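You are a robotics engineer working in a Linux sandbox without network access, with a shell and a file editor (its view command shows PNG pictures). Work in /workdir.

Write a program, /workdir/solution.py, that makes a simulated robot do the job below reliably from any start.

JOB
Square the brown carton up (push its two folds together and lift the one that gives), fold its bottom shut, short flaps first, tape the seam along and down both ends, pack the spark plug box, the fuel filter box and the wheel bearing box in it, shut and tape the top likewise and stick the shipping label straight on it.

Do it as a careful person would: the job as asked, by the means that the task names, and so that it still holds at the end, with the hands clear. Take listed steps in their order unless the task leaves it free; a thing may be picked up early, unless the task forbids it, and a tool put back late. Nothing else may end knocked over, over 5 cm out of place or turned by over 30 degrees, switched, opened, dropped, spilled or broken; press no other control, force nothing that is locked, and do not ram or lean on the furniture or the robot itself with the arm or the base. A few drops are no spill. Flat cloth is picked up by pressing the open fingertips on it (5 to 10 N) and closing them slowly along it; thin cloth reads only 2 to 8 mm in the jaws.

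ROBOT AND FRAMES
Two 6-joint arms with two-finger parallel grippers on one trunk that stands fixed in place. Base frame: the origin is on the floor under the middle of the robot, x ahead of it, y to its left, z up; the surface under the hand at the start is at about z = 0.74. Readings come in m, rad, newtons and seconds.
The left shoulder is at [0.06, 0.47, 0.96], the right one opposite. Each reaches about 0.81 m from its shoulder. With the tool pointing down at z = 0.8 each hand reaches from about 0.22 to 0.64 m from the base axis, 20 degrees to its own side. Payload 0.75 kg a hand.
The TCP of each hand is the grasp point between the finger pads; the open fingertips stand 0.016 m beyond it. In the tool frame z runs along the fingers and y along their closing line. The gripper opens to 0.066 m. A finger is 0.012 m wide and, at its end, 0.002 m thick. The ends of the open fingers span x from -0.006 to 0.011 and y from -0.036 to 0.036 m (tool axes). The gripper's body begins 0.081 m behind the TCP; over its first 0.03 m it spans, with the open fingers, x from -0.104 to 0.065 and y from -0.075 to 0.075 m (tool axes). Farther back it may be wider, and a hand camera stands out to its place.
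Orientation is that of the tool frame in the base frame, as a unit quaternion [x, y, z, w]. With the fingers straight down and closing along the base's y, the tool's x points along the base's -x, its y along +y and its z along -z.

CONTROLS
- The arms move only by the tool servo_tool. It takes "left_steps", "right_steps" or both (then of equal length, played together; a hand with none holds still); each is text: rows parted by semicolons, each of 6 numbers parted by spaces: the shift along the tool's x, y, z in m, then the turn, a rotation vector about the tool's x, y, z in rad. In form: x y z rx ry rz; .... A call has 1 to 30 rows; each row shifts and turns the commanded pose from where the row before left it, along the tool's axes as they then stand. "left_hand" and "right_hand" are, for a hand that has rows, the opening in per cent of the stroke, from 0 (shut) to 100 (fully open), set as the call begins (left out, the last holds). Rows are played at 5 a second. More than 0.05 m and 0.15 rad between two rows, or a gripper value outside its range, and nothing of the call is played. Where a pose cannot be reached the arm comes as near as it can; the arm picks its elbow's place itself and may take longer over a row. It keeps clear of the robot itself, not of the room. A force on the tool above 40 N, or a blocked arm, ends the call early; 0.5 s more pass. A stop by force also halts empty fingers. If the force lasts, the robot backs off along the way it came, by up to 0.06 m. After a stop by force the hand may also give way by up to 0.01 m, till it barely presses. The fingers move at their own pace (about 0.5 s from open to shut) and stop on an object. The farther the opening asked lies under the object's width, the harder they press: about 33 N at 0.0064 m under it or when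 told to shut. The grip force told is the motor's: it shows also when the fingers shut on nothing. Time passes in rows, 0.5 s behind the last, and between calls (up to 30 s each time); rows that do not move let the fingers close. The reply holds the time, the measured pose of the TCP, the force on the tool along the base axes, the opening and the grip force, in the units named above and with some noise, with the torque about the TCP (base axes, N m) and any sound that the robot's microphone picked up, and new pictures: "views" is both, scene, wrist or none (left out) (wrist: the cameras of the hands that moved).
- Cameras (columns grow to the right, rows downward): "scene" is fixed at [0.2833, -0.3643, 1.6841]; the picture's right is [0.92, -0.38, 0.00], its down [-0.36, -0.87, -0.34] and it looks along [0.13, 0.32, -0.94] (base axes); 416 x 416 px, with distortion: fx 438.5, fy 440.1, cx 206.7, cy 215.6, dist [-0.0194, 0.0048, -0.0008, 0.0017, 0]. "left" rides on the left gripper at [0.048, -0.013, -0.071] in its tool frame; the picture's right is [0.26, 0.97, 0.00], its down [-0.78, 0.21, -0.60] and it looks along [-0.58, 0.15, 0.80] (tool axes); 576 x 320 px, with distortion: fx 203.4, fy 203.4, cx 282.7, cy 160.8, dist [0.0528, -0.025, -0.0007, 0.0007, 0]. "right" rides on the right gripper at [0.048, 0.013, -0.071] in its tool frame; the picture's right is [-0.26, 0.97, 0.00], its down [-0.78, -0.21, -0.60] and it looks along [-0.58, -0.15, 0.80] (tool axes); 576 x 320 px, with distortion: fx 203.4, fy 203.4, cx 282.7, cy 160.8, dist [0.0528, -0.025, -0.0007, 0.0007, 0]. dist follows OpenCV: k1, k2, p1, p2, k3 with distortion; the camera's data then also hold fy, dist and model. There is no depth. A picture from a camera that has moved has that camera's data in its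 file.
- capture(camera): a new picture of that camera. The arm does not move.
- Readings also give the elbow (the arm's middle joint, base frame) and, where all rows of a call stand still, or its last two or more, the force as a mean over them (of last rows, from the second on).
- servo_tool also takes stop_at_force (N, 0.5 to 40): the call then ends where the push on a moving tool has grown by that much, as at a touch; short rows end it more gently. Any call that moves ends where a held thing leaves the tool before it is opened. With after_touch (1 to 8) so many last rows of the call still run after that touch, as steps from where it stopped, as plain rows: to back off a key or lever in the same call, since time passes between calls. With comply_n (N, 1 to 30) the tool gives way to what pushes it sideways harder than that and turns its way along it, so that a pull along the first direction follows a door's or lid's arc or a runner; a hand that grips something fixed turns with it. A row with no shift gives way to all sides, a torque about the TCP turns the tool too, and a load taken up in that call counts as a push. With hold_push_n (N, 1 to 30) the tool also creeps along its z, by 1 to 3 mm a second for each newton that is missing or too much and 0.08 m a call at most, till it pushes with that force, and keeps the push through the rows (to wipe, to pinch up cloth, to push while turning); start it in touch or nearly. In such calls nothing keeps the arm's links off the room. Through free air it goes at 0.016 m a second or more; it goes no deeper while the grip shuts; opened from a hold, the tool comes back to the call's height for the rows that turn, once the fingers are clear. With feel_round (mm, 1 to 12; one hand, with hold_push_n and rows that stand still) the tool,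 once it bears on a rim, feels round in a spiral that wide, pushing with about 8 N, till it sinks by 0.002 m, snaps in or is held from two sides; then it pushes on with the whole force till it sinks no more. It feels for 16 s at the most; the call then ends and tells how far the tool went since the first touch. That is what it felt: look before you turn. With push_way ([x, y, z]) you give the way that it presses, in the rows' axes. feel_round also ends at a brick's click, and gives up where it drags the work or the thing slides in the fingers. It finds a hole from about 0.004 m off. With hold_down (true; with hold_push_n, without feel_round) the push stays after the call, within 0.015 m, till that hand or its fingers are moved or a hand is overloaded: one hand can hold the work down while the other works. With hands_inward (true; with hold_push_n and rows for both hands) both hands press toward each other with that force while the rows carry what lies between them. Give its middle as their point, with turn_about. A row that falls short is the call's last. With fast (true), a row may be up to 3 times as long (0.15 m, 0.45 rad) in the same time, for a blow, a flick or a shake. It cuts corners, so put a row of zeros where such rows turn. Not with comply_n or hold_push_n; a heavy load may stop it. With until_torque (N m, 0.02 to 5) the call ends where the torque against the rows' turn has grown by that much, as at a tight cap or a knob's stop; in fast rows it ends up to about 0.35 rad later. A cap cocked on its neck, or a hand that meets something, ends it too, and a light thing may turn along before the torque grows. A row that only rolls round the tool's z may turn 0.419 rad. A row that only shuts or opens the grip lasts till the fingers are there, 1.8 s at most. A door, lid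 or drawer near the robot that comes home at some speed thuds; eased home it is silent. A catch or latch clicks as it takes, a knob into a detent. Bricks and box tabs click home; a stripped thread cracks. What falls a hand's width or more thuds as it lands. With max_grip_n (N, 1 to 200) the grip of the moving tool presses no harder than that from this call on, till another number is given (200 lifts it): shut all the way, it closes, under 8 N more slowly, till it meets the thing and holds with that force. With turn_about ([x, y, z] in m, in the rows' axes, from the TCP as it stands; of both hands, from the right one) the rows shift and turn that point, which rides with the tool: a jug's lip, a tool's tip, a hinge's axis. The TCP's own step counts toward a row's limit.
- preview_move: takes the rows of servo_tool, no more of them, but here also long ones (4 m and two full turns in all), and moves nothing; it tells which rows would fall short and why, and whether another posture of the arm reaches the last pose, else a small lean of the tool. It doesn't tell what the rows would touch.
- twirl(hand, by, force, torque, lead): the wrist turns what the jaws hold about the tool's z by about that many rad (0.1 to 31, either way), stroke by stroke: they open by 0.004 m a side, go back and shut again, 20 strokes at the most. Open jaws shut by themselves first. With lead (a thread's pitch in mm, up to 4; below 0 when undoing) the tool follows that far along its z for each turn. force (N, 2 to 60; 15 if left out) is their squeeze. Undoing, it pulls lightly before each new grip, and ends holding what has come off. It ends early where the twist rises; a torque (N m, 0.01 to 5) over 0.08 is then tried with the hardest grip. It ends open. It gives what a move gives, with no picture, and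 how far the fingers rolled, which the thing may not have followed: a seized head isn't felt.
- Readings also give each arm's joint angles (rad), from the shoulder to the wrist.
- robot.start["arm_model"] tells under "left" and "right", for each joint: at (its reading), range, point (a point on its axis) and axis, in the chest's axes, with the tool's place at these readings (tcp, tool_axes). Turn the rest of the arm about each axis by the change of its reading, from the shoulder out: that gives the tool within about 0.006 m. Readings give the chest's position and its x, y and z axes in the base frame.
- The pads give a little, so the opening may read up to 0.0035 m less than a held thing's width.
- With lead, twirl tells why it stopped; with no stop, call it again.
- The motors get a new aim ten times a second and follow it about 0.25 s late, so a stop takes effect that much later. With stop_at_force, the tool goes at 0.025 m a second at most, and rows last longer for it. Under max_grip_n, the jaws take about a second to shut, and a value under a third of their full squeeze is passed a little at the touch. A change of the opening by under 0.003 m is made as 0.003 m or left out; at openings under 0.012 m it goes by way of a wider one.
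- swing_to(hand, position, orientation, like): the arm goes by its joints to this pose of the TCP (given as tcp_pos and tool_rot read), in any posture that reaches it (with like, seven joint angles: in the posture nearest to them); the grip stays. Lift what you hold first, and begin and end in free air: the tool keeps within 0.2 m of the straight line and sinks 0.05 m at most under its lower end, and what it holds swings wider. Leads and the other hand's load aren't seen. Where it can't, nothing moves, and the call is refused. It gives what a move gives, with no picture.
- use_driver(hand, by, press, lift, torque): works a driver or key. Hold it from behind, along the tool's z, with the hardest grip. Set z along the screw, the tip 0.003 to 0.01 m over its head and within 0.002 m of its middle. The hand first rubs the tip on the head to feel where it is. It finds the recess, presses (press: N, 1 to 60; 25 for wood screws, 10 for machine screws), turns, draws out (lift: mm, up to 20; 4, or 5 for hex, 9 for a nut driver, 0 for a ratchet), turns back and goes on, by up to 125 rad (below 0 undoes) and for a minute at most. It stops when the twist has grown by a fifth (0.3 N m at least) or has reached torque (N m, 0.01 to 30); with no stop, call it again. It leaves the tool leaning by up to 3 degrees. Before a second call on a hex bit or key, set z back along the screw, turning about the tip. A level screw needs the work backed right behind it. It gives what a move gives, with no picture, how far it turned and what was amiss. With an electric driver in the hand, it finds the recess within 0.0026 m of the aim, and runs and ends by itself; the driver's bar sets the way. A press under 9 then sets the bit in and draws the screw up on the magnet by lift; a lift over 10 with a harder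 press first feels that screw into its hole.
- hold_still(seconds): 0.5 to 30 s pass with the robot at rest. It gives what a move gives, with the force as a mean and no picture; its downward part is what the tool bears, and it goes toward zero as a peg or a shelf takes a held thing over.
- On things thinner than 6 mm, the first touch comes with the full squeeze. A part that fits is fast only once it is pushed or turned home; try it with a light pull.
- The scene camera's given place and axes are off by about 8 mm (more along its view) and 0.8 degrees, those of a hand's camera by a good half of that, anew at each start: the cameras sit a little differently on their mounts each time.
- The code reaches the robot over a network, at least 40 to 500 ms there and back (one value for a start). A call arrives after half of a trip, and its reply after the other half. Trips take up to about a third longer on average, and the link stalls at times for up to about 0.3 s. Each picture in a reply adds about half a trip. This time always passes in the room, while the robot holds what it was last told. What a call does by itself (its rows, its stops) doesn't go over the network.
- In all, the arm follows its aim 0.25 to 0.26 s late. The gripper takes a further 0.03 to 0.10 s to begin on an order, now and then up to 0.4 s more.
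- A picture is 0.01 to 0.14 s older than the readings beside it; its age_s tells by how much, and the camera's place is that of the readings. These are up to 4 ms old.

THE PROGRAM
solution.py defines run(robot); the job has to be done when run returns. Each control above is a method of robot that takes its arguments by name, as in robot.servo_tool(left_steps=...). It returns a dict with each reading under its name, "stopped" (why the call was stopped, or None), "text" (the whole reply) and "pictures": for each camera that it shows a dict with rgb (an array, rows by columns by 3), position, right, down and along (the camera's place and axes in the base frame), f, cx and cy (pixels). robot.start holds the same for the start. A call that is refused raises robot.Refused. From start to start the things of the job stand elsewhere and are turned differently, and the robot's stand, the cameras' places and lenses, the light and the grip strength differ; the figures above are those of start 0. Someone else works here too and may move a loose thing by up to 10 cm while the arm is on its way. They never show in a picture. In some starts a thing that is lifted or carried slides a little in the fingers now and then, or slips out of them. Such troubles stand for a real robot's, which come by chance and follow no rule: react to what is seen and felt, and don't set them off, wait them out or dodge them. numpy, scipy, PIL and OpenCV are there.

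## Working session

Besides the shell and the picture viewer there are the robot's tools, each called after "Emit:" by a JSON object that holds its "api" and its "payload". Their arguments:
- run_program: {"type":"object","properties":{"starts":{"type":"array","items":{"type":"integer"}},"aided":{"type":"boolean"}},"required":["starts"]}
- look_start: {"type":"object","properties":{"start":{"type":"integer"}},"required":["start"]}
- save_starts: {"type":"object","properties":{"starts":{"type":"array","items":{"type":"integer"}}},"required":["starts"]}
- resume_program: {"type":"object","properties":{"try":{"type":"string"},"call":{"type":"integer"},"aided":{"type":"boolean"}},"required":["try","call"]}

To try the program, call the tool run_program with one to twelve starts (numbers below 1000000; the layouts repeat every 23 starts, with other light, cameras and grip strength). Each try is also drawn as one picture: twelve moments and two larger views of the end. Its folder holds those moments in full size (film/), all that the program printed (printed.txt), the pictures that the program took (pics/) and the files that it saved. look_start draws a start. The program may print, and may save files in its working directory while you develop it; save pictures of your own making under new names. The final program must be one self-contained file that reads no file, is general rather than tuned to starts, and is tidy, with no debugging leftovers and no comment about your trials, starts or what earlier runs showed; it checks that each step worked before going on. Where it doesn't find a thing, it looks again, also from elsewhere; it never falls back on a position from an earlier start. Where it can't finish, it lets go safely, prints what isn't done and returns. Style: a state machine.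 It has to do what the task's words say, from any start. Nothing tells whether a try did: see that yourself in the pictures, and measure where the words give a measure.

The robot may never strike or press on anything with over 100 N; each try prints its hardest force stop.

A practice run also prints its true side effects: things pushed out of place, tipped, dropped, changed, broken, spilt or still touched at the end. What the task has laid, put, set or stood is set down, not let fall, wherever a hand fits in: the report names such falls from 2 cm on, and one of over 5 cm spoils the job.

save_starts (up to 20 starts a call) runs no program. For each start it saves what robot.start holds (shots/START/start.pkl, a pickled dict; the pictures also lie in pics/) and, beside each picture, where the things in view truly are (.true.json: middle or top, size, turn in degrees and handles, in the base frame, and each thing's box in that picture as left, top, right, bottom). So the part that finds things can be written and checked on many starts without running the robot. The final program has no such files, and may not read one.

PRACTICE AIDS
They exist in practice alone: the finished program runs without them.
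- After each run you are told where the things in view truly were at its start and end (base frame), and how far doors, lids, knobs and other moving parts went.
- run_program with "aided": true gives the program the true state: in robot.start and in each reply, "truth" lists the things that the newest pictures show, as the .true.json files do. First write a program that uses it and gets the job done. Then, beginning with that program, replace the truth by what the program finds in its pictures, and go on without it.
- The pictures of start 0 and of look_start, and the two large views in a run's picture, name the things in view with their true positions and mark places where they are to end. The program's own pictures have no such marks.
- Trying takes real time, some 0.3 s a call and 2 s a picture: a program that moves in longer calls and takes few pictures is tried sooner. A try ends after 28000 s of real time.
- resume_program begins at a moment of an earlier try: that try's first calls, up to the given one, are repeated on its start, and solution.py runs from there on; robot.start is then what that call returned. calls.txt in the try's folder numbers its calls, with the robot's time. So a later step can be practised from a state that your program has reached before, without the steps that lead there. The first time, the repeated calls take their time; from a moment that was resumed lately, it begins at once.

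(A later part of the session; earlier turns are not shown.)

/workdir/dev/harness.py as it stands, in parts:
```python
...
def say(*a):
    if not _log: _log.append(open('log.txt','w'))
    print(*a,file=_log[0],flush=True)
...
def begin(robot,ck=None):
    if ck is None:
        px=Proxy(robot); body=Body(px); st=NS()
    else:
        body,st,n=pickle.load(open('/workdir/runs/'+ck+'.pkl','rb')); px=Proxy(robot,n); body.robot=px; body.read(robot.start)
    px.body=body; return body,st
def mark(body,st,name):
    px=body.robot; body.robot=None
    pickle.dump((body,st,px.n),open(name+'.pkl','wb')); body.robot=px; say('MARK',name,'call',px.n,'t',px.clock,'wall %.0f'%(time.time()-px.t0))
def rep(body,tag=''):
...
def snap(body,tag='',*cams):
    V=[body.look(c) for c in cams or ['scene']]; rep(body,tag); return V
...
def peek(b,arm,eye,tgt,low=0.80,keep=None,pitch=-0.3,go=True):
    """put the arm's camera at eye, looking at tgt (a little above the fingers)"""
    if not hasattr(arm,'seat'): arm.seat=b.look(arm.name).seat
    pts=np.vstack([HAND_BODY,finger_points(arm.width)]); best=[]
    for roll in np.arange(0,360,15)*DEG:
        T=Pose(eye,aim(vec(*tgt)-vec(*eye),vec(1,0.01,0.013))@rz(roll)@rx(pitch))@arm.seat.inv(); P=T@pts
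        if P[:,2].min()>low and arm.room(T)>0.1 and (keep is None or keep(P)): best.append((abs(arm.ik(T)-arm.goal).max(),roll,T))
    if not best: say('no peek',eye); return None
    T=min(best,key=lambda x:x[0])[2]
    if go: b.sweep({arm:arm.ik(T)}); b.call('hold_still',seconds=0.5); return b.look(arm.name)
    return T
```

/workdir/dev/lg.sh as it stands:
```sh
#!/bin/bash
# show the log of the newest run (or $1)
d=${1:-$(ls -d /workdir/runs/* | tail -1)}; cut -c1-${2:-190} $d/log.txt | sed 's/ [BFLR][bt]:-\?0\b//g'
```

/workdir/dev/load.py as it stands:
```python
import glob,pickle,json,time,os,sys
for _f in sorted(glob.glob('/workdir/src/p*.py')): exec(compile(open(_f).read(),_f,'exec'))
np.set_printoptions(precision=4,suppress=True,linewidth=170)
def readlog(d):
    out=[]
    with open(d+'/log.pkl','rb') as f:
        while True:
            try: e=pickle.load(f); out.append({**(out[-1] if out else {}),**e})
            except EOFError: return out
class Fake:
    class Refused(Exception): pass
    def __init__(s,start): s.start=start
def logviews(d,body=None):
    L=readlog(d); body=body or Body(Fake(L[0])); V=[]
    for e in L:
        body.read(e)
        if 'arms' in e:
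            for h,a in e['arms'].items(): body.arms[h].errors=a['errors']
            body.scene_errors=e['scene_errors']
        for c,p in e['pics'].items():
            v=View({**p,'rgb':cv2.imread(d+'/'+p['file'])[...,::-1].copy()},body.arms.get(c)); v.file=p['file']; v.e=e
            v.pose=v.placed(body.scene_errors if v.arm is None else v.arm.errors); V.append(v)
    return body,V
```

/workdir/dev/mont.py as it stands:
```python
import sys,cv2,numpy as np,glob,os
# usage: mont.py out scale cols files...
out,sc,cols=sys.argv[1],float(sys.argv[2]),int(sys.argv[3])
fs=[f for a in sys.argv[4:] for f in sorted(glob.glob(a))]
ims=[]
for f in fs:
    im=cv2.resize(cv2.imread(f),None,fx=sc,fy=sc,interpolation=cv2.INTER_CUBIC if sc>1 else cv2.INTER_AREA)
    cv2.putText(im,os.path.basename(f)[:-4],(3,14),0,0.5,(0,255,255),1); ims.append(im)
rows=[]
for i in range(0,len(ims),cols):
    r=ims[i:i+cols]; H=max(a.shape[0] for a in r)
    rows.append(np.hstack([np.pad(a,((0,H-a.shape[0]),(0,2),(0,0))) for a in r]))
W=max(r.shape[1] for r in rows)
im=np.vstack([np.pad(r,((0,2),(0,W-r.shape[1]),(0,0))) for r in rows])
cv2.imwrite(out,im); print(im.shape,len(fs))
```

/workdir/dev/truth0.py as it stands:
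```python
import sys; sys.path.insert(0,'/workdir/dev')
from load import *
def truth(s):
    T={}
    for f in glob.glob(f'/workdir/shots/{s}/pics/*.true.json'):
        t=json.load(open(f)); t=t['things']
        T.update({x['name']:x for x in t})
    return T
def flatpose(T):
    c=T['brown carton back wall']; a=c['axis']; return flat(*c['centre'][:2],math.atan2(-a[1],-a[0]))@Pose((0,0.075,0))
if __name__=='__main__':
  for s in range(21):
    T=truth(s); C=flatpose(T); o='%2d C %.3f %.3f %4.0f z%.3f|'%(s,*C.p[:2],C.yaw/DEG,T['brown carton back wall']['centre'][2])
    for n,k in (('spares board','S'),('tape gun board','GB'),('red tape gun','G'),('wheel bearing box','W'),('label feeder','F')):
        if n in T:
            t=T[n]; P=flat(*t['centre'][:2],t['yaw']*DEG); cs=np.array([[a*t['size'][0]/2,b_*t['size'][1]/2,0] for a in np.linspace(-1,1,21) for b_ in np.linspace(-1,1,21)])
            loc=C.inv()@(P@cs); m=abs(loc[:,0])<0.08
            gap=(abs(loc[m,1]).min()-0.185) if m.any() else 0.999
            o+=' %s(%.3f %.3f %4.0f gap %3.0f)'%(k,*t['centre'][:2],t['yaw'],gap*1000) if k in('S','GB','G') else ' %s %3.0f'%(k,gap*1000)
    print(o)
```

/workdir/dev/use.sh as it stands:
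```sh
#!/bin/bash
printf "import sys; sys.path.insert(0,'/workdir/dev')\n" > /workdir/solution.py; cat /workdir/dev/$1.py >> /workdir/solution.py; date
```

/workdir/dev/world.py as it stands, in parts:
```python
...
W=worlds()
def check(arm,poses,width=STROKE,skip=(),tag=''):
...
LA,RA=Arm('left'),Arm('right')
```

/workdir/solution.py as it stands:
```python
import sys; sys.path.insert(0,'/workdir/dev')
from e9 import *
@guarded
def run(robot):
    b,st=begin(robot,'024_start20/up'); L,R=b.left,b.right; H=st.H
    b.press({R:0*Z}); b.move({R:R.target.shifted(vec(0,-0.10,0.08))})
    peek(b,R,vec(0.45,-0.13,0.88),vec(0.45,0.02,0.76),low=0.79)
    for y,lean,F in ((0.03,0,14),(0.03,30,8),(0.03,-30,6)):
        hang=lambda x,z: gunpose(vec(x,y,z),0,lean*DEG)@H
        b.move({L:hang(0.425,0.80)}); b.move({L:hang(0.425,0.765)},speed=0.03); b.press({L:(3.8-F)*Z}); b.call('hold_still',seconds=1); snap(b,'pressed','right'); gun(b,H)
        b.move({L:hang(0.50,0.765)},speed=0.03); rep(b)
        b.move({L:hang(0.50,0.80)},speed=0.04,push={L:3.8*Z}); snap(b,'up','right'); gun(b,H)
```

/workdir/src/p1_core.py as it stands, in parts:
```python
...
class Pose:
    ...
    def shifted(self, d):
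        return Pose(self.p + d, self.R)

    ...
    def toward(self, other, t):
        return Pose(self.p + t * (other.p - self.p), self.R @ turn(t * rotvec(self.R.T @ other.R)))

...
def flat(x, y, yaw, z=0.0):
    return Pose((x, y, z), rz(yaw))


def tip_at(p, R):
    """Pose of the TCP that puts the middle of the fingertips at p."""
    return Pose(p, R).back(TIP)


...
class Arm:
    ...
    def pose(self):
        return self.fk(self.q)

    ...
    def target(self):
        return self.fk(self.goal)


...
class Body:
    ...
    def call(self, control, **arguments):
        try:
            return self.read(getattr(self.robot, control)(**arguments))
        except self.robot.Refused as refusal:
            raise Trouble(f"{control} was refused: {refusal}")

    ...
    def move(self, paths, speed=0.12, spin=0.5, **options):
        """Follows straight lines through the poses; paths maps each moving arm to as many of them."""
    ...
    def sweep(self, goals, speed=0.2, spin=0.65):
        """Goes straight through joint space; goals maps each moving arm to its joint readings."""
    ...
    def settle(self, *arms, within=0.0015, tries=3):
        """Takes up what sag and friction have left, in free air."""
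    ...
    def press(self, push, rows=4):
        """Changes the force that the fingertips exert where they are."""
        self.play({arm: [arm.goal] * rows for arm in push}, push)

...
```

View /workdir/v/a.png

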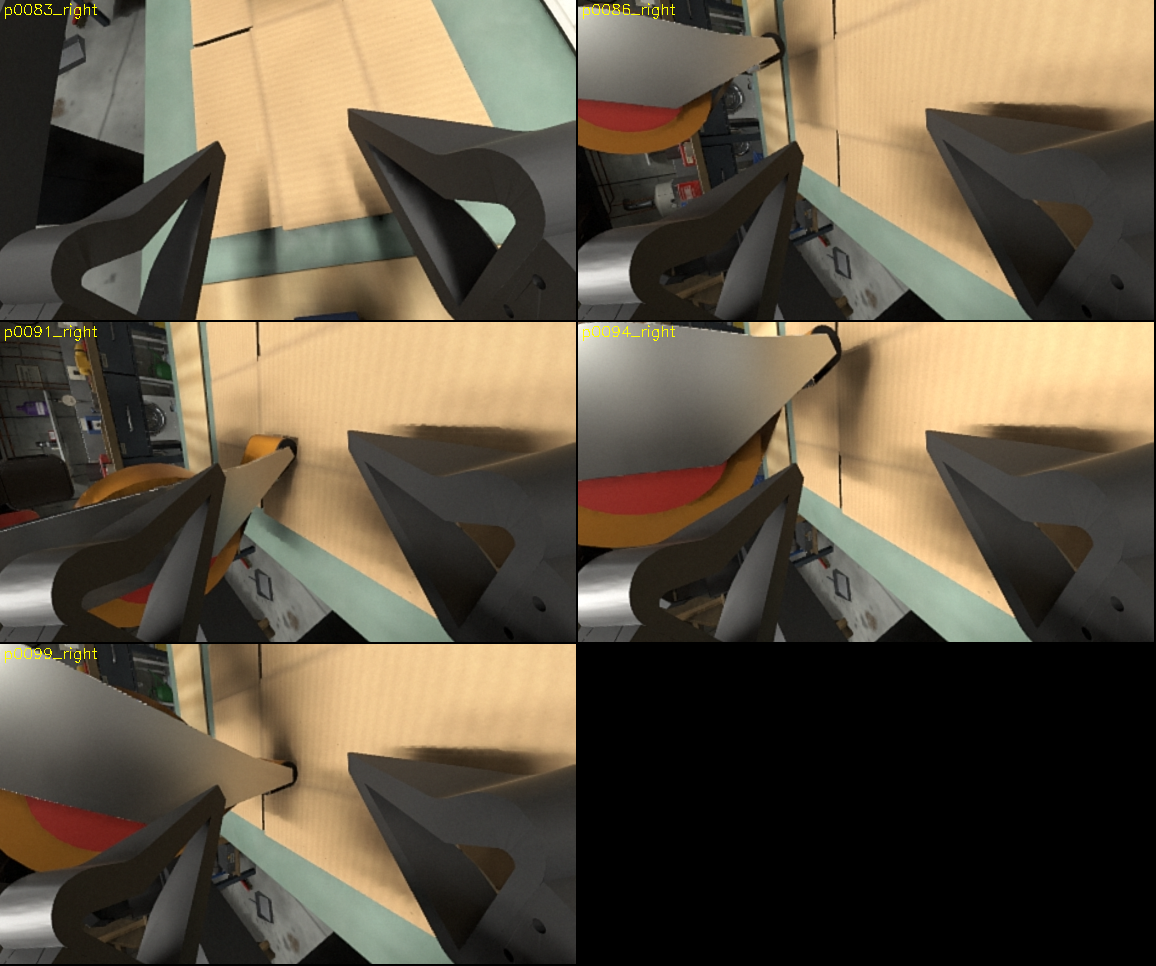

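```bash
cd /workdir
grep MARK runs/016_start20/log.txt; cat > dev/e11.py <<'E'
from harness import *
@guarded
def run(robot):
    b,st=begin(robot,'016_start20/a140'); L,R=b.left,b.right
    C=flat(0.467,0.027,0,TABLE)
    def fork(side,y,z,tilt):
        Rt=aim(vec(0,-side*math.sin(tilt),-math.cos(tilt)),side*Y)
        return C@Pose(vec(0,y,z+max(0,0.012*math.sin(tilt)-z))-Rt@vec(-0.002,0,TIP),Rt)
    def both(a,f,y0,tl,tr,out=0):
        a*=DEG; f*=DEG; s=math.sin(a/2)
        return {L:fork(1,y0+0.22*math.cos(f)+0.002*s+out,0.22*math.sin(f)+0.001,tl*DEG),
                R:fork(-1,y0-0.148*math.cos(a-f)-0.003*s-out,-0.001+0.15*math.sin(a-f),tr*DEG)}
    u=C.R[:,1]; last=vec(140,45,-0.13,54,20)
    b.call('hold_still',seconds=20); rep(b,'held')
    for F,*k in ((2,125,27,-0.135,56,16),(1,112,12,-0.14,58,12),(0.5,102,0,-0.14,58,8),(0,92,0,-0.14,58,8)):
        P=[both(*x) for x in np.linspace(last,k,4)[1:]]; last=k
        b.move({L:[p[L] for p in P],R:[p[R] for p in P]},speed=0.06,push={L:-F*u,R:F*u}); rep(b,'a %d %d'%tuple(k[:2]))
    b.move({L:L.target.shifted(0.02*u+0.02*Z),R:R.target.shifted(-0.06*u)},speed=0.04); snap(b,'off')
    b.call('hold_still',seconds=20); rep(b,'later')
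E
dev/use.sh e11; dev/lg.sh runs/016_start20
```

```text
MARK a140 call 87 t 123.7 wall 12
MARK a102 call 91 t 129.9 wall 21
MARK sq call 97 t 142.0 wall 32
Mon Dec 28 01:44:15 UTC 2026
83 a 90 22 l e[-1, -1, 0] F[-1, 4, -7] w66 r e[-2, 2, 2] F[0, -3, -5] w66 |  Bw:89 Lw:91 Rw:91 C[0.466, 0.038, 0.784] y-90 t22
84 a 115 35 l e[-2, -1, 0] F[0, 2, -6] w66 r e[-2, 2, -1] F[14, 9, 0] w66 |  Bw:65 Lw:115 Rw:115 C[0.465, 0.008, 0.806] y-90 t36
85 a 130 41 l e[-1, -1, 0] F[-10, 8, 2] w66 r e[-2, 2, 1] F[9, 5, -1] w66 |  Bw:50 Lw:130 Rw:130 C[0.464, -0.008, 0.815] y-90 t42
86 a 140 45 l e[2, 5, -1] F[-11, 14, 3] w66 r e[2, -5, -2] F[12, 3, -1] w66 |  Bw:45 Lw:135 Rw:135 C[0.468, -0.019, 0.82] y-90 t46
87  l e[2, 5, -1] F[-11, 14, 3] w66 r e[2, -5, -2] F[12, 3, -1] w66 |  Bw:45 Lw:135 Rw:135 C[0.468, -0.019, 0.82] y-90 t46
MARK a140 call 87 t 123.7 wall 12
88 a 125 27 l e[-1, 0, 1] F[3, 1, 3] w66 r e[0, 2, 4] F[-8, -8, 2] w66 |  Bw:55 Lw:125 Rw:125 C[0.464, -0.008, 0.793] y-91 t28
89 a 112 12 l e[0, 1, -1] F[-2, 2, 4] w66 r e[0, 1, 5] F[-10, -9, 1] w66 |  Bw:69 Lw:111 Rw:111 C[0.465, -0.004, 0.765] y-91 t12
90 a 102 0 l e[0, 0, 1] F[-8, 4, 6] w66 r e[0, 2, 6] F[-12, -10, 0] w66 |  Bw:77 Lw:103 Rw:103 C[0.465, -0.003, 0.748] y-91 t3
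91  l e[0, 0, 1] F[-8, 4, 6] w66 r e[0, 2, 6] F[-12, -10, 0] w66 |  Bw:77 Lw:103 Rw:103 C[0.465, -0.003, 0.748] y-91 t3
MARK a102 call 91 t 129.9 wall 21
92 a 92 0 l e[0, 0, 1] F[-9, 4, 5] w66 r e[-1, 1, 3] F[13, 11, 2] w66 |  Bw:87 Lw:93 Rw:93 C[0.465, -0.003, 0.748] y-91 t3
94 off l e[-1, -1, 1] F[8, -5, -9] w66 r e[-1, 1, 0] F[12, 9, -1] w66 |  Bw:100 Lw:80 Rw:80 C[0.465, -0.003, 0.742] y-91 t0
97 later l e[-1, 1, 2] F[7, -2, -5] w66 r e[1, -1, 4] F[3, 2, -4] w66 |  Bw:100 Lw:80 Rw:80 C[0.465, -0.003, 0.742] y-91 t0
MARK sq call 97 t 142.0 wall 32
```

Emit:
{"api": "resume_program", "payload": {"try": "016_start20", "call": 87, "aided": true}}

```text
start 20: the program ran to its end; ended at 175 s after 8 calls; force stops 0; side effects: none; picture: runs/027_start20/film.png
truly, at the start (base frame, m): brown carton middle [0.465, 0.105, 0.742], turned -90.0 degrees; spark plug box middle [0.355, -0.325, 0.759], turned -90.0 degrees; brown carton inside top [0.42, 0.105, 0.818], turned -90.0 degrees; fuel filter box middle [0.43, -0.35, 0.763], turned -90.0 degrees; wheel bearing box middle [0.435, -0.24, 0.758], turned -90.0 degrees; shipping label middle [0.56, -0.315, 0.821], turned -90.0 degrees; spares board middle [0.48, -0.295, 0.743], turned -90.0 degrees; label feeder middle [0.586, -0.315, 0.783], turned -90.0 degrees; brown carton left bottom flap middle [0.38, 0.14, 0.748], turned to 0.0 degrees (shut 90.0, open 0.0); brown carton front bottom flap middle [0.376, 0.105, 0.742], turned to 0.0 degrees (shut 90.0, open 0.0); brown carton left wall middle [0.465, 0.14, 0.748], turned to 2.0 degrees (shut 90.0, open 0.0); brown carton back bottom flap middle [0.376, -0.045, 0.751], turned to 0.0 degrees (shut 90.0, open 0.0); brown carton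 back wall middle [0.465, -0.045, 0.751], turned to 178.0 degrees (shut 90.0, open 0.0); brown carton right bottom flap middle [0.38, -0.08, 0.744], turned to -0.0 degrees (shut 90.0, open 0.0); brown carton left top flap middle [0.55, 0.14, 0.748], turned to 0.0 degrees (shut 90.0, open 0.0); brown carton front top flap middle [0.554, 0.105, 0.742], turned to 0.0 degrees (shut 90.0, open 0.0)
truly, at the end (base frame, m): brown carton middle [0.466, -0.002, 0.742], turned -91.0 degrees; spark plug box middle [0.355, -0.325, 0.759], turned -90.0 degrees; brown carton inside top [0.421, -0.002, 0.818], turned -91.0 degrees; fuel filter box middle [0.43, -0.35, 0.763], turned -90.0 degrees; wheel bearing box middle [0.435, -0.24, 0.758], turned -90.0 degrees; shipping label middle [0.56, -0.315, 0.821], turned -90.0 degrees; brown carton left wall middle [0.467, 0.097, 0.818], turned to 80.5 degrees (shut 90.0, open 0.0); brown carton left bottom flap middle [0.382, 0.098, 0.818], turned to 0.0 degrees (shut 90.0, open 0.0); brown carton left top flap middle [0.552, 0.097, 0.818], turned to 0.0 degrees (shut 90.0, open 0.0); brown carton right wall middle [0.465, -0.126, 0.817], turned to 80.5 degrees (shut 90.0, open 0.0); brown carton right top flap middle [0.55, -0.127, 0.817], turned to -0.0 degrees (shut 90.0, open 0.0); brown carton right bottom flap middle [0.38, -0.125, 0.817], turned to -0.0 degrees (shut 90.0, open 0.0); brown carton back wall middle [0.466, -0.027, 0.893], turned to 99.5 degrees (shut 90.0, open 0.0); brown carton front bottom flap middle [0.377, -0.001, 0.742], turned to 0.0 degrees (shut 90.0, open 0.0); brown carton front top flap middle [0.555, -0.003, 0.742], turned to 0.0 degrees (shut 90.0, open 0.0); brown carton back top flap middle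 [0.555, -0.028, 0.893], turned to 0.0 degrees (shut 90.0, open 0.0)
truly, parts that move: brown carton left bottom flap turns from 90 (shut) to 0 (open) degrees: 0 at the start, 0 to 0 on the way, 0 at the end; brown carton front bottom flap turns from 90 (shut) to 0 (open) degrees: 0 at the start, 0 to 0.1 on the way, 0 at the end; brown carton left wall turns from 90 (shut) to 0 (open) degrees: 2 at the start, 2 to 135 on the way, 80.5 at the end; brown carton back bottom flap turns from 90 (shut) to 0 (open) degrees: 0 at the start, 0 to 0 on the way, 0 at the end; brown carton back wall turns from 90 (shut) to 0 (open) degrees: 178 at the start, 45 to 178 on the way, 99.5 at the end; brown carton right bottom flap turns from 90 (shut) to 0 (open) degrees: -0 at the start, -0 to -0 on the way, -0 at the end; brown carton left top flap turns from 90 (shut) to 0 (open) degrees: 0 at the start, 0 to 0 on the way, 0 at the end; brown carton front top flap turns from 90 (shut) to 0 (open) degrees: 0 at the start, 0 to 0.1 on the way, 0 at the end
```

```bash
cd /workdir; dev/lg.sh
```

```text
88 held l e[4, 3, -1] F[-2, 10, 2] w66 r e[3, -7, 2] F[5, -4, -1] w66 |  Bw:45 Lw:135 C[0.47, -0.02, 0.82] y-90 t46
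89 a 125 27 l e[0, 0, 1] F[3, 2, 4] w66 r e[-2, 3, 5] F[-11, -9, 1] w66 |  Bw:56 Lw:124 C[0.465, -0.008, 0.794] y-91 t28
90 a 112 12 l e[-1, 1, -1] F[-3, 2, 3] w66 r e[-1, 3, 5] F[-10, -10, 2] w66 |  Bw:69 Lw:111 C[0.465, -0.003, 0.766] y-90 t13
91 a 102 0 l e[1, 1, 1] F[-10, 7, 5] w66 r e[0, 2, 6] F[-11, -10, 1] w66 |  Bw:77 Lw:103 C[0.466, -0.002, 0.748] y-91 t3
92 a 92 0 l e[1, 1, 0] F[-9, 3, 5] w66 r e[-1, 1, 3] F[12, 10, 2] w66 |  Bw:87 Lw:93 C[0.466, -0.002, 0.748] y-91 t3
94 off l e[0, -1, 1] F[9, -5, -9] w66 r e[-1, 1, 1] F[13, 8, 0] w66 |  Bw:100 Lw:80 C[0.466, -0.002, 0.742] y-91 t0
95 later l e[0, 1, 4] F[3, -1, -4] w66 r e[0, -1, 3] F[5, 4, -2] w66 |  Bw:100 Lw:80 C[0.466, -0.002, 0.742] y-91 t0
```

```bash
cd /workdir
cat > dev/e6.py <<'E'
from harness import *
def palm(K,side,lean,t,out=0.0,cam=-1,half=0.1135):
    n=side*Y; w=ry(lean)@Z
    Rt=aim(-(n*math.cos(t)+w*math.sin(t)),cam*w)
    corner=vec(-0.002 if cam*t<0 else 0.010,0,TIP)
    return K@Pose(n*(half+out)+w*cam*(corner[0]-0.004)-Rt@corner,Rt)
K0=flat(0.465,-0.016,-1*DEG,TABLE+0.078); off=Pose((0,0,0.025))
K1=flat(0.42,0.04,0,TABLE+0.126)
LEAN={1:(60,15,-25,-1),-1:(125,-45,-30,-1)}
def at(s):
    k=K0.toward(K1,min(1,2*s)); a=s*90*DEG
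    k.p[2]=TABLE+0.078*math.cos(a)+0.126*math.sin(a)+0.012
    return k@Pose(R=ry(a))
def hold(K,side,s,out=0.0):
    l,t0,t1,cam=LEAN[side]; return palm(K@off,side,l*DEG,(t0+s*(t1-t0))*DEG,out,cam)
def flap(K,side,a,r=0.055):
    a*=DEG; tilt=np.interp(a/DEG,[0,90,135],[45,20,10])*DEG
    Rt=aim(vec(0,-side*math.sin(tilt),-math.cos(tilt)),-side*Y)
    p=vec(0,side*0.11,0.0475)+r*vec(0,-side*math.sin(a),math.cos(a))+0.0035*vec(0,side*math.cos(a),math.sin(a))
    return K@Pose(p-Rt@vec(0.010 if a<tilt else 0.004,0,TIP),Rt)
@guarded
def run(robot):
    b,st=begin(robot,'016_start20/sq'); L,R=b.left,b.right
    u=K0.R[:,1]
    P={a:hold(K0,a.side,0,0.02) for a in (L,R)}
    b.sweep({a:a.ik(P[a].shifted(0.13*Z)) for a in P})
    b.move(P); b.settle(L,R); rep(b,'beside')
    b.move({a:hold(K0,a.side,0) for a in P},speed=0.03); rep(b,'touch')
    b.press({a:-a.side*9*u for a in P}); snap(b,'squeezed'); mark(b,st,'held')
    b.move({a:[hold(at(s),a.side,s) for s in np.linspace(0,0.5,6)] for a in P},speed=0.06,spin=0.4); snap(b,'half')
    b.move({a:[hold(at(s),a.side,s) for s in np.linspace(0.6,1,5)] for a in P},speed=0.06,spin=0.4); snap(b,'turned')
    b.move({a:a.target.shifted(-0.012*Z) for a in P},speed=0.02); rep(b,'down')
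    b.press({a:0*Z for a in P})
    b.move({a:a.target.shifted(0.03*a.side*Y) for a in P},speed=0.03); snap(b,'off')
    b.move({a:a.target.shifted(0.03*a.side*Y+0.17*Z) for a in P}); mark(b,st,'up')
    P={a:flap(K1,a.side,-15) for a in (L,R)}
    b.sweep({a:a.ik(P[a].shifted(0.06*Z)) for a in P}); 
    b.move({a:flap(K1,a.side,-15) for a in P},left_hand=50,right_hand=50)
    last=-15
    for ang in (30,60,90):
        b.move({a:[flap(K1,a.side,x,np.interp(x,[45,90],[0.055,0.04])) for x in np.linspace(last,ang,4)[1:]] for a in P},speed=0.05); last=ang; snap(b,'flap %d'%ang)
    mark(b,st,'f90')
    b.move({a:a.target.shifted(0.09*Z+0.03*a.side*Y) for a in P},speed=0.05); snap(b,'released')
E
cd dev; python3 - <<'E'
import world; from world import *
from e6 import *
world.W={20:W[20]}
for spec in ((60,15,-25,-1),(60,15,-25,1),(70,5,-25,-1),(60,25,-25,-1)):
  LEAN[1]=spec
  for a in (LA,):
    check(a,[hold(K0,a.side,0,0.02).shifted(z*Z) for z in np.linspace(0.13,0,5)]+[hold(at(s),a.side,s) for s in np.linspace(0,1,11)]+[hold(at(1),a.side,1).shifted(0.06*a.side*Y+0.17*Z)],tag=str(spec))
for a in (LA,RA): check(a,[flap(K1,a.side,x) for x in range(-15,136,15)])
E
```

```text
(60, 15, -25, -1) left room 16 jump 35 [  9.   3.  81.  79.  54. -75.] [ 20.  54. 119. 110.  83.  39.] {'roll': (0.013, 20)}
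(60, 15, -25, 1) left room -0 jump 348 [  10.    2.   83.   78.   54. -175.] [ 20.  53. 120. 111.  83. 173.] {'handle': (-0.003, 20), 'roll': (-0.003, 20)}
(70, 5, -25, -1) left room 17 jump 32 [  9.   5.  89.  74.  55. -74.] [ 20.  53. 119. 110.  82.  51.] {'roll': (0.004, 20)}
(60, 25, -25, -1) left room 14 jump 35 [  9.   3.  70.  77.  54. -66.] [ 20.  56. 119. 109.  90.  39.] {'roll': (0.013, 20)}
 left room 40 jump 8 [22. 11. 80.  8. 56. 85.] [ 42.  30. 105.  52.  64. 128.] {}
 right room 28 jump 8 [32. 18. 59.  7. 51. 95.] [ 48.  42.  95.  50.  72. 136.] {}
```

```bash
cd /workdir; dev/use.sh e6
```

```text
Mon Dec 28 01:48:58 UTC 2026
```

Emit:
{"api": "resume_program", "payload": {"try": "016_start20", "call": 97, "aided": true}}

```text
start 20: the program ran to its end; ended at 185 s after 27 calls; force stops 0; side effects: pk carton front bottom is still touched; picture: runs/028_start20/film.png
truly, at the start (base frame, m): brown carton middle [0.465, 0.105, 0.742], turned -90.0 degrees; spark plug box middle [0.355, -0.325, 0.759], turned -90.0 degrees; brown carton inside top [0.42, 0.105, 0.818], turned -90.0 degrees; fuel filter box middle [0.43, -0.35, 0.763], turned -90.0 degrees; wheel bearing box middle [0.435, -0.24, 0.758], turned -90.0 degrees; shipping label middle [0.56, -0.315, 0.821], turned -90.0 degrees; spares board middle [0.48, -0.295, 0.743], turned -90.0 degrees; label feeder middle [0.586, -0.315, 0.783], turned -90.0 degrees; brown carton left bottom flap middle [0.38, 0.14, 0.748], turned to 0.0 degrees (shut 90.0, open 0.0); brown carton front bottom flap middle [0.376, 0.105, 0.742], turned to 0.0 degrees (shut 90.0, open 0.0); brown carton left wall middle [0.465, 0.14, 0.748], turned to 2.0 degrees (shut 90.0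, open 0.0); brown carton back bottom flap middle [0.376, -0.045, 0.751], turned to 0.0 degrees (shut 90.0, open 0.0); brown carton back wall middle [0.465, -0.045, 0.751], turned to 178.0 degrees (shut 90.0, open 0.0); brown carton right bottom flap middle [0.38, -0.08, 0.744], turned to -0.0 degrees (shut 90.0, open 0.0); brown carton left top flap middle [0.55, 0.14, 0.748], turned to 0.0 degrees (shut 90.0, open 0.0); brown carton front top flap middle [0.554, 0.105, 0.742], turned to 0.0 degrees (shut 90.0, open 0.0)
truly, at the end (base frame, m): brown carton middle [0.258, 0.065, 0.799], turned -107.0 degrees; spark plug box middle [0.355, -0.325, 0.759], turned -90.0 degrees; brown carton inside top [0.249, 0.08, 0.886], turned -107.0 degrees; fuel filter box middle [0.43, -0.35, 0.763], turned -90.0 degrees; wheel bearing box middle [0.435, -0.24, 0.758], turned -90.0 degrees; brown carton back top flap middle [0.387, 0.014, 0.91], turned to 0.0 degrees (shut 90.0, open 0.0); brown carton back wall middle [0.309, 0.043, 0.942], turned to 99.4 degrees (shut 90.0, open 0.0); brown carton right top flap middle [0.325, -0.079, 0.854], turned to -0.0 degrees (shut 90.0, open 0.0); brown carton left wall middle [0.317, 0.16, 0.857], turned to 80.6 degrees (shut 90.0, open 0.0); brown carton left top flap middle [0.391, 0.132, 0.826], turned to 0.0 degrees (shut 90.0, open 0.0); brown carton back bottom flap middle [0.232, 0.072, 0.974], turned to 0.0 degrees (shut 90.0, open 0.0); brown carton right wall middle [0.251, -0.052, 0.885], turned to 80.6 degrees (shut 90.0, open 0.0); brown carton left bottom flap middle [0.243, 0.187, 0.887], turned to 0.0 degrees (shut 90.0, open 0.0); brown carton right bottom flap middle [0.176, -0.025, 0.915], turned to -0.0 degrees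 (shut 90.0, open 0.0); brown carton front top flap middle [0.336, 0.036, 0.768], turned to 1.8 degrees (shut 90.0, open 0.0); brown carton front bottom flap middle [0.181, 0.094, 0.832], turned to 1.0 degrees (shut 90.0, open 0.0)
truly, parts that move: brown carton left bottom flap turns from 90 (shut) to 0 (open) degrees: 0 at the start, 0 to 0 on the way, 0 at the end; brown carton front bottom flap turns from 90 (shut) to 0 (open) degrees: 0 at the start, 0 to 1 on the way, 1 at the end; brown carton left wall turns from 90 (shut) to 0 (open) degrees: 2 at the start, 2 to 97.2 on the way, 80.6 at the end; brown carton back bottom flap turns from 90 (shut) to 0 (open) degrees: 0 at the start, 0 to 0 on the way, 0 at the end; brown carton back wall turns from 90 (shut) to 0 (open) degrees: 178 at the start, 82.8 to 178 on the way, 99.4 at the end; brown carton right bottom flap turns from 90 (shut) to 0 (open) degrees: -0 at the start, -0 to -0 on the way, -0 at the end; brown carton left top flap turns from 90 (shut) to 0 (open) degrees: 0 at the start, 0 to 0 on the way, 0 at the end; brown carton front top flap turns from 90 (shut) to 0 (open) degrees: 0 at the start, 0 to 1.8 on the way, 1.8 at the end
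```

```bash
cd /workdir; dev/lg.sh; d=$(ls -d runs/* | tail -1); python3 dev/mont.py v/a.png 0.8 4 "$d/p01*_scene.png"
```

```text
102 beside l e[-2, 0, 0] F[4, -2, -6] w66 r e[-1, 0, -1] F[5, 2, -6] w66 |  Bw:100 Lw:80 Rw:80 C[0.465, -0.003, 0.742] y-91 t0
103 touch l e[2, 3, 1] F[-11, 6, 5] w66 r e[0, -1, -2] F[-6, -6, 3] w66 |  Bw:98 Lw:82 Rw:82 C[0.465, -0.004, 0.742] y-92 t0
105 squeezed l e[1, -2, 0] F[-5, 12, 5] w66 r e[-1, 2, -3] F[-5, -12, 1] w66 |  Bw:90 Lw:90 Rw:90 C[0.464, -0.018, 0.742] y-91 t0
MARK held call 105 t 156.2 wall 13
107 half l e[-3, -3, 0] F[9, 3, -8] w66 r e[-4, 6, 1] F[-9, -10, 0] w66 |  Bw:83 Ft:2 Lw:97 Rw:97 C[0.34, 0.044, 0.835] y-101 t45
109 turned l e[-7, -10, 1] F[0, 1, -7] w66 r e[-7, 13, 4] F[-11, -4, 2] w66 |  Bw:99 Ft:2 Lw:81 Rw:81 C[0.258, 0.065, 0.799] y-107 t23
110 down l e[-6, -10, 2] F[-6, 2, 4] w66 r e[-6, 13, 6] F[-7, -2, 3] w66 |  Bw:99 Ft:2 Lw:81 Rw:81 C[0.258, 0.065, 0.799] y-107 t23
113 off l e[-1, 0, 0] F[8, -4, -6] w66 r e[-1, 3, 0] F[10, 6, -6] w66 |  Bw:99 Ft:2 Lw:81 Rw:81 C[0.258, 0.065, 0.799] y-107 t23
MARK up call 114 t 172.8 wall 37
118 flap 30 l e[2, 0, -1] F[-9, 5, -3] w33 r e[-2, 4, 1] F[-8, -7, -2] w33 |  Bw:99 Fb:1 Ft:2 Lw:81 Rw:81 C[0.258, 0.065, 0.799] y-107 t23
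120 flap 60 l e[-1, 0, -1] F[-10, 7, -2] w33 r e[-2, 3, 1] F[-9, -10, -2] w33 |  Bw:99 Fb:1 Ft:2 Lw:81 Rw:81 C[0.258, 0.065, 0.799] y-107 t23
122 flap 90 l e[-1, 0, -1] F[-9, 8, -1] w33 r e[-2, 3, 1] F[-9, -10, -2] w33 |  Bw:99 Fb:1 Ft:2 Lw:81 Rw:81 C[0.258, 0.065, 0.799] y-107 t23
MARK f90 call 122 t 181.8 wall 48
124 released l e[1, 1, 0] F[-1, 0, -6] w33 r e[-3, 3, 1] F[0, 0, -6] w33 |  Bw:99 Fb:1 Ft:2 Lw:81 Rw:81 C[0.258, 0.065, 0.799] y-107 t23
(670, 1340, 3) 8
```

View /workdir/v/a.png

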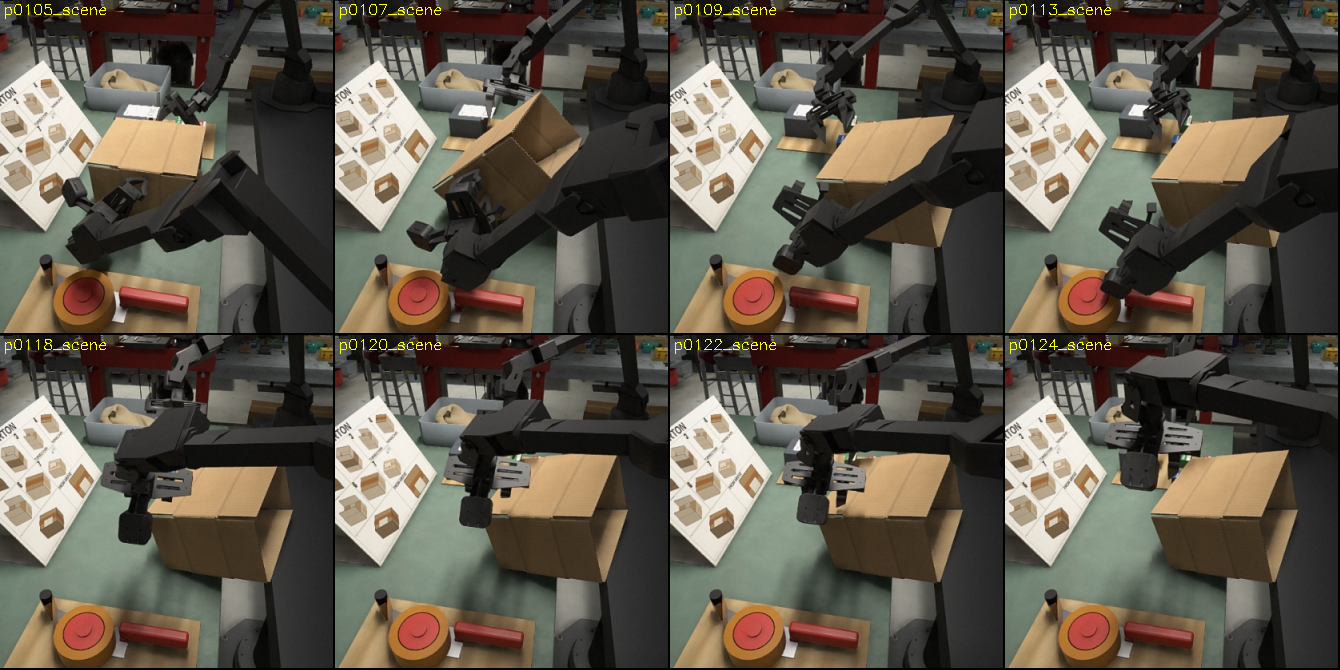

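```bash
cd /workdir; cat > dev/e7.py <<'E'
from e6 import *
def slip(b,K):
    T=b.robot.fresh; o=''
    for a,n in ((b.left,'left'),(b.right,'right')):
        t=T.get('brown carton %s wall'%n)
        if t:
            c=vec(*t['centre']); tip=a.pose@vec(0.004,0,TIP); o+=' %s tip-wall %s'%(n,((tip-c)@K.R*1000).round())
    say('     ',o)
@guarded
def run(robot):
    b,st=begin(robot,'028_start20/held'); L,R=b.left,b.right
    u=K0.R[:,1]; P=(L,R); slip(b,K0)
    b.press({a:-a.side*18*u for a in P}); rep(b,'squeezed'); slip(b,K0)
    up=lambda s: at(s).shifted(0.01*Z)
    b.move({a:hold(up(0),a.side,0) for a in P},speed=0.04); rep(b,'lift'); slip(b,at(0))
    for s0 in np.arange(0,1,0.2):
        b.move({a:[hold(up(s),a.side,s) for s in s0+vec(0.1,0.2)] for a in P},speed=0.06,spin=0.4); rep(b,'s %.1f'%(s0+0.2)); slip(b,at(s0+0.2))
    snap(b,'turned')
    b.move({a:a.target.shifted(-0.02*Z) for a in P},speed=0.02); rep(b,'down')
    b.press({a:0*Z for a in P})
    b.move({a:a.target.shifted(0.03*a.side*Y) for a in P},speed=0.03); snap(b,'off')
    b.move({a:a.target.shifted(0.03*a.side*Y+0.17*Z) for a in P}); mark(b,st,'up')
E
dev/use.sh e7
```

```text
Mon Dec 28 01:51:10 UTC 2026
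```

Emit:
{"api": "resume_program", "payload": {"try": "028_start20", "call": 105, "aided": true}}

```text
start 20: the program ran to its end; ended at 178 s after 13 calls; force stops 0; side effects: none; picture: runs/029_start20/film.png
truly, at the start (base frame, m): brown carton middle [0.465, 0.105, 0.742], turned -90.0 degrees; spark plug box middle [0.355, -0.325, 0.759], turned -90.0 degrees; brown carton inside top [0.42, 0.105, 0.818], turned -90.0 degrees; fuel filter box middle [0.43, -0.35, 0.763], turned -90.0 degrees; wheel bearing box middle [0.435, -0.24, 0.758], turned -90.0 degrees; shipping label middle [0.56, -0.315, 0.821], turned -90.0 degrees; spares board middle [0.48, -0.295, 0.743], turned -90.0 degrees; label feeder middle [0.586, -0.315, 0.783], turned -90.0 degrees; brown carton left bottom flap middle [0.38, 0.14, 0.748], turned to 0.0 degrees (shut 90.0, open 0.0); brown carton front bottom flap middle [0.376, 0.105, 0.742], turned to 0.0 degrees (shut 90.0, open 0.0); brown carton left wall middle [0.465, 0.14, 0.748], turned to 2.0 degrees (shut 90.0, open 0.0); brown carton back bottom flap middle [0.376, -0.045, 0.751], turned to 0.0 degrees (shut 90.0, open 0.0); brown carton back wall middle [0.465, -0.045, 0.751], turned to 178.0 degrees (shut 90.0, open 0.0); brown carton right bottom flap middle [0.38, -0.08, 0.744], turned to -0.0 degrees (shut 90.0, open 0.0); brown carton left top flap middle [0.55, 0.14, 0.748], turned to 0.0 degrees (shut 90.0, open 0.0); brown carton front top flap middle [0.554, 0.105, 0.742], turned to 0.0 degrees (shut 90.0, open 0.0)
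truly, at the end (base frame, m): brown carton middle [0.438, 0.035, 0.742], turned -93.0 degrees; spark plug box middle [0.355, -0.325, 0.759], turned -90.0 degrees; fuel filter box middle [0.43, -0.35, 0.763], turned -90.0 degrees; shipping label middle [0.56, -0.315, 0.821], turned -90.0 degrees; brown carton back wall middle [0.433, -0.059, 0.862], turned to 129.0 degrees (shut 90.0, open 0.0); brown carton back top flap middle [0.522, -0.063, 0.861], turned to 1.6 degrees (shut 90.0, open 0.0); brown carton back bottom flap middle [0.345, -0.055, 0.862], turned to 0.1 degrees (shut 90.0, open 0.0); brown carton right wall middle [0.43, -0.124, 0.801], turned to 51.0 degrees (shut 90.0, open 0.0); brown carton right top flap middle [0.515, -0.128, 0.8], turned to -0.7 degrees (shut 90.0, open 0.0); brown carton right bottom flap middle [0.346, -0.119, 0.801], turned to -0.0 degrees (shut 90.0, open 0.0); brown carton left wall middle [0.441, 0.099, 0.803], turned to 51.0 degrees (shut 90.0, open 0.0); brown carton left bottom flap middle [0.356, 0.103, 0.803], turned to 0.0 degrees (shut 90.0, open 0.0); brown carton left top flap middle [0.526, 0.095, 0.803], turned to 0.0 degrees (shut 90.0, open 0.0); red tape gun middle [0.479, 0.34, 0.775], turned 0.0 degrees; tape gun board middle [0.48, 0.34, 0.743], turned -90.0 degrees; spares board middle [0.48, -0.295, 0.743], turned -90.0 degrees
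truly, parts that move: brown carton left bottom flap turns from 90 (shut) to 0 (open) degrees: 0 at the start, 0 to 0 on the way, 0 at the end; brown carton front bottom flap turns from 90 (shut) to 0 (open) degrees: 0 at the start, 0 to 0 on the way, 0 at the end; brown carton left wall turns from 90 (shut) to 0 (open) degrees: 2 at the start, 2 to 100.3 on the way, 51 at the end; brown carton back bottom flap turns from 90 (shut) to 0 (open) degrees: 0 at the start, 0 to 0.1 on the way, 0.1 at the end; brown carton back wall turns from 90 (shut) to 0 (open) degrees: 178 at the start, 79.7 to 178 on the way, 129 at the end; brown carton right bottom flap turns from 90 (shut) to 0 (open) degrees: -0 at the start, -0 to -0 on the way, -0 at the end; brown carton left top flap turns from 90 (shut) to 0 (open) degrees: 0 at the start, 0 to 0 on the way, 0 at the end; brown carton front top flap turns from 90 (shut) to 0 (open) degrees: 0 at the start, 0 to 5.3 on the way, 4.6 at the end
```

```bash
cd /workdir; dev/lg.sh
```

```text
       left tip-wall [ 1.  4. 24.] right tip-wall [-1. -1. 22.]
106 squeezed l e[1, -2, 1] F[-11, 22, 6] w66 r e[0, 2, -3] F[-5, -20, 3] w66 |  Bw:90 Lw:90 Rw:90 C[0.464, -0.018, 0.742] y-92 t0
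       left tip-wall [ 1.  4. 25.] right tip-wall [ 1. -2. 22.]
107 lift l e[-1, -2, 0] F[14, 14, -7] w66 r e[-1, 5, 0] F[7, -12, -8] w66 |  Bw:86 Lw:94 Rw:94 C[0.458, -0.015, 0.752] y-94 t6
       left tip-wall [ 2.  3. 25.] right tip-wall [11. -1. 48.]
108 s 0.2 l e[-1, -5, 7] F[12, 11, -4] w66 r e[-9, 9, -2] F[-4, -15, -6] w66 |  Bw:80 Ft:5 Lw:100 Rw:100 C[0.407, 0.011, 0.786] y-101 t18
       left tip-wall [-0.  1. 26.] right tip-wall [19. -1. 67.]
109 s 0.4 l e[-15, -18, 0] F[8, -3, -7] w66 r e[-16, 20, 5] F[-6, -4, 1] w66 |  Bw:98 Ft:1 Lw:82 Rw:82 C[0.436, 0.009, 0.742] y-94 t0
       left tip-wall [-73.  14.  73.] right tip-wall [-64.  45.  87.]
110 s 0.6 l e[-16, -18, 0] F[9, -2, -7] w66 r e[-16, 21, 7] F[-9, -4, 1] w66 |  Bw:99 Ft:1 Lw:81 Rw:81 C[0.436, 0.009, 0.742] y-94 t0
       left tip-wall [-98.  28.  47.] right tip-wall [-95.  58.  65.]
111 s 0.8 l e[-16, -19, 2] F[8, -3, -7] w66 r e[-16, 22, 7] F[-10, -5, 1] w66 |  Bw:99 Ft:1 Lw:81 Rw:81 C[0.436, 0.009, 0.742] y-94 t0
       left tip-wall [-98.  27.  15.] right tip-wall [-99.  60.  33.]
112 s 1.0 l e[-14, -20, 4] F[-2, 1, -6] w66 r e[-7, 24, 35] F[-8, -6, 18] w65 |  Bt:4 Bw:98 Ft:2 Lw:82 Rw:82 C[0.436, 0.009, 0.744] y-94 t2
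       left tip-wall [-72.  26. -16.] right tip-wall [-106.   61.    9.]
113 turned l e[-14, -20, 4] F[-2, 1, -6] w66 r e[-7, 24, 35] F[-8, -6, 18] w65 |  Bt:4 Bw:98 Ft:2 Lw:82 Rw:82 C[0.436, 0.009, 0.744] y-94 t2
114 down l e[-15, -21, 5] F[-8, 3, 4] w66 r e[-1, 26, 52] F[-5, -6, 27] w64 |  Bt:6 Bw:97 Ft:4 Lw:83 Rw:83 C[0.436, 0.009, 0.745] y-94 t4
117 off l e[0, 0, -1] F[8, -2, -7] w66 r e[1, 4, 18] F[4, 3, 0] w66 |  Bt:2 Bw:133 Lw:47 Rt:-1 Rw:47 C[0.437, 0.035, 0.742] y-92 t0
MARK up call 118 t 177.5 wall 26
```

```bash
cd /workdir; cat > dev/e12.py <<'E'
from harness import *
@guarded
def run(robot):
    b,st=begin(robot,'007_start20/cal'); L,R=b.left,b.right
    P=tip_at(vec(0.44,0.05,0.7535),aim(vec(0,-0.5,-1),-Y))
    b.sweep({L:L.ik(P.shifted(0.08*Z))}); b.move({L:P},speed=0.05); b.press({L:-22*Z}); snap(b)
    for t in (-45,-20,0,15,28,40):
        t*=DEG; Rt=aim(vec(0,math.sin(abs(t)),-math.cos(t)),Y*(1 if t>=0 else -1))
        corner=vec(-0.004 if t>0 else 0.010,0,TIP)
        at=lambda x,z: Pose(vec(x,-0.095,z)-Rt@corner,Rt)
        b.sweep({R:R.ik(at(0.44,0.80))}); res=[]
        for N,z in ((0,0.762),(12,0.7535)):
            b.move({R:at(0.44,z)},speed=0.05); b.press({R:-N*Z}); E=[]
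            for x in (0.465,0.43):
                b.move({R:at(x,z)},speed=0.02); E.append((R.pose.p-R.target.p)*1000); c=b.robot.fresh['brown carton']
            res.append('N%d lag %.1f z %.1f C%s'%(N,(E[1][0]-E[0][0])/2,(E[0][2]+E[1][2])/2,c['centre'][:2]))
            b.press({R:0*Z})
        b.move({R:at(0.44,0.82)}); say('t %.0f'%(t/DEG),res)
E
dev/use.sh e12
```

```text
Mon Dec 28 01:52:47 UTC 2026
```

Emit:
{"api": "resume_program", "payload": {"try": "007_start20", "call": 45, "aided": true}}

```text
start 20: the program ran to its end; ended at 215 s after 76 calls; force stops 0; side effects: pk carton back is still touched; pk carton back bottom is still touched; picture: runs/030_start20/film.png
truly, at the start (base frame, m): brown carton middle [0.465, 0.105, 0.742], turned -90.0 degrees; spark plug box middle [0.355, -0.325, 0.759], turned -90.0 degrees; brown carton inside top [0.42, 0.105, 0.818], turned -90.0 degrees; fuel filter box middle [0.43, -0.35, 0.763], turned -90.0 degrees; wheel bearing box middle [0.435, -0.24, 0.758], turned -90.0 degrees; shipping label middle [0.56, -0.315, 0.821], turned -90.0 degrees; spares board middle [0.48, -0.295, 0.743], turned -90.0 degrees; label feeder middle [0.586, -0.315, 0.783], turned -90.0 degrees; brown carton left bottom flap middle [0.38, 0.14, 0.748], turned to 0.0 degrees (shut 90.0, open 0.0); brown carton front bottom flap middle [0.376, 0.105, 0.742], turned to 0.0 degrees (shut 90.0, open 0.0); brown carton left wall middle [0.465, 0.14, 0.748], turned to 2.0 degrees (shut 90.0, open 0.0); brown carton back bottom flap middle [0.376, -0.045, 0.751], turned to 0.0 degrees (shut 90.0, open 0.0); brown carton back wall middle [0.465, -0.045, 0.751], turned to 178.0 degrees (shut 90.0,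 open 0.0); brown carton right bottom flap middle [0.38, -0.08, 0.744], turned to -0.0 degrees (shut 90.0, open 0.0); brown carton left top flap middle [0.55, 0.14, 0.748], turned to 0.0 degrees (shut 90.0, open 0.0); brown carton front top flap middle [0.554, 0.105, 0.742], turned to 0.0 degrees (shut 90.0, open 0.0)
truly, at the end (base frame, m): brown carton middle [0.463, 0.105, 0.742], turned -88.0 degrees; spark plug box middle [0.355, -0.325, 0.759], turned -90.0 degrees; brown carton inside top [0.419, 0.104, 0.818], turned -88.0 degrees; fuel filter box middle [0.43, -0.35, 0.763], turned -90.0 degrees; wheel bearing box middle [0.435, -0.24, 0.758], turned -90.0 degrees; shipping label middle [0.56, -0.315, 0.821], turned -90.0 degrees; brown carton front bottom flap middle [0.374, 0.103, 0.742], turned to 0.0 degrees (shut 90.0, open 0.0); brown carton left wall middle [0.462, 0.14, 0.748], turned to 2.0 degrees (shut 90.0, open 0.0); brown carton left bottom flap middle [0.377, 0.138, 0.748], turned to 0.0 degrees (shut 90.0, open 0.0); brown carton back wall middle [0.468, -0.045, 0.751], turned to 178.0 degrees (shut 90.0, open 0.0); brown carton back bottom flap middle [0.379, -0.047, 0.751], turned to 0.5 degrees (shut 90.0, open 0.0); brown carton front top flap middle [0.552, 0.108, 0.742], turned to 0.0 degrees (shut 90.0, open 0.0); brown carton left top flap middle [0.547, 0.143, 0.748], turned to 0.0 degrees (shut 90.0, open 0.0); brown carton back top flap middle [0.556, -0.042, 0.751], turned to 0.0 degrees (shut 90.0, open 0.0); spares board middle [0.48, -0.295, 0.743], turned -90.0 degrees; label feeder middle [0.586, -0.315, 0.783], turned -90.0 degrees
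truly, parts that move: brown carton left bottom flap turns from 90 (shut) to 0 (open) degrees: 0 at the start, 0 to 0 on the way, 0 at the end; brown carton front bottom flap turns from 90 (shut) to 0 (open) degrees: 0 at the start, 0 to 0 on the way, 0 at the end; brown carton left wall turns from 90 (shut) to 0 (open) degrees: 2 at the start, 2 to 2 on the way, 2 at the end; brown carton back bottom flap turns from 90 (shut) to 0 (open) degrees: 0 at the start, 0 to 0.5 on the way, 0.5 at the end; brown carton back wall turns from 90 (shut) to 0 (open) degrees: 178 at the start, 178 to 178 on the way, 178 at the end; brown carton right bottom flap turns from 90 (shut) to 0 (open) degrees: -0 at the start, -0.1 to -0 on the way, -0.1 at the end; brown carton left top flap turns from 90 (shut) to 0 (open) degrees: 0 at the start, 0 to 0 on the way, 0 at the end; brown carton front top flap turns from 90 (shut) to 0 (open) degrees: 0 at the start, 0 to 0 on the way, 0 at the end
```

```bash
cd /workdir; dev/lg.sh
```

```text
49  l e[-1, 1, -3] F[8, -4, 24] w66 r e[0, -1, 0] F[4, -1, 0] w66 |  Bw:178 Lw:2 Rw:2 C[0.465, 0.105, 0.742] y-90 t0
t -45 ['N0 lag -0.0 z -0.4 C[0.465, 0.105]', 'N12 lag 6.1 z -2.6 C[0.464, 0.105]']
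t -20 ['N0 lag -0.4 z 0.0 C[0.464, 0.105]', 'N12 lag 5.8 z -2.6 C[0.464, 0.105]']
t 0 ['N0 lag 1.0 z 0.2 C[0.464, 0.105]', 'N12 lag 5.1 z -1.9 C[0.463, 0.105]']
t 15 ['N0 lag -0.0 z 0.8 C[0.463, 0.105]', 'N12 lag 5.4 z -1.8 C[0.463, 0.105]']
t 28 ['N0 lag -0.6 z 0.3 C[0.463, 0.105]', 'N12 lag 4.8 z -2.1 C[0.463, 0.105]']
t 40 ['N0 lag 0.1 z 0.4 C[0.463, 0.105]', 'N12 lag 5.4 z -3.2 C[0.463, 0.105]']
```

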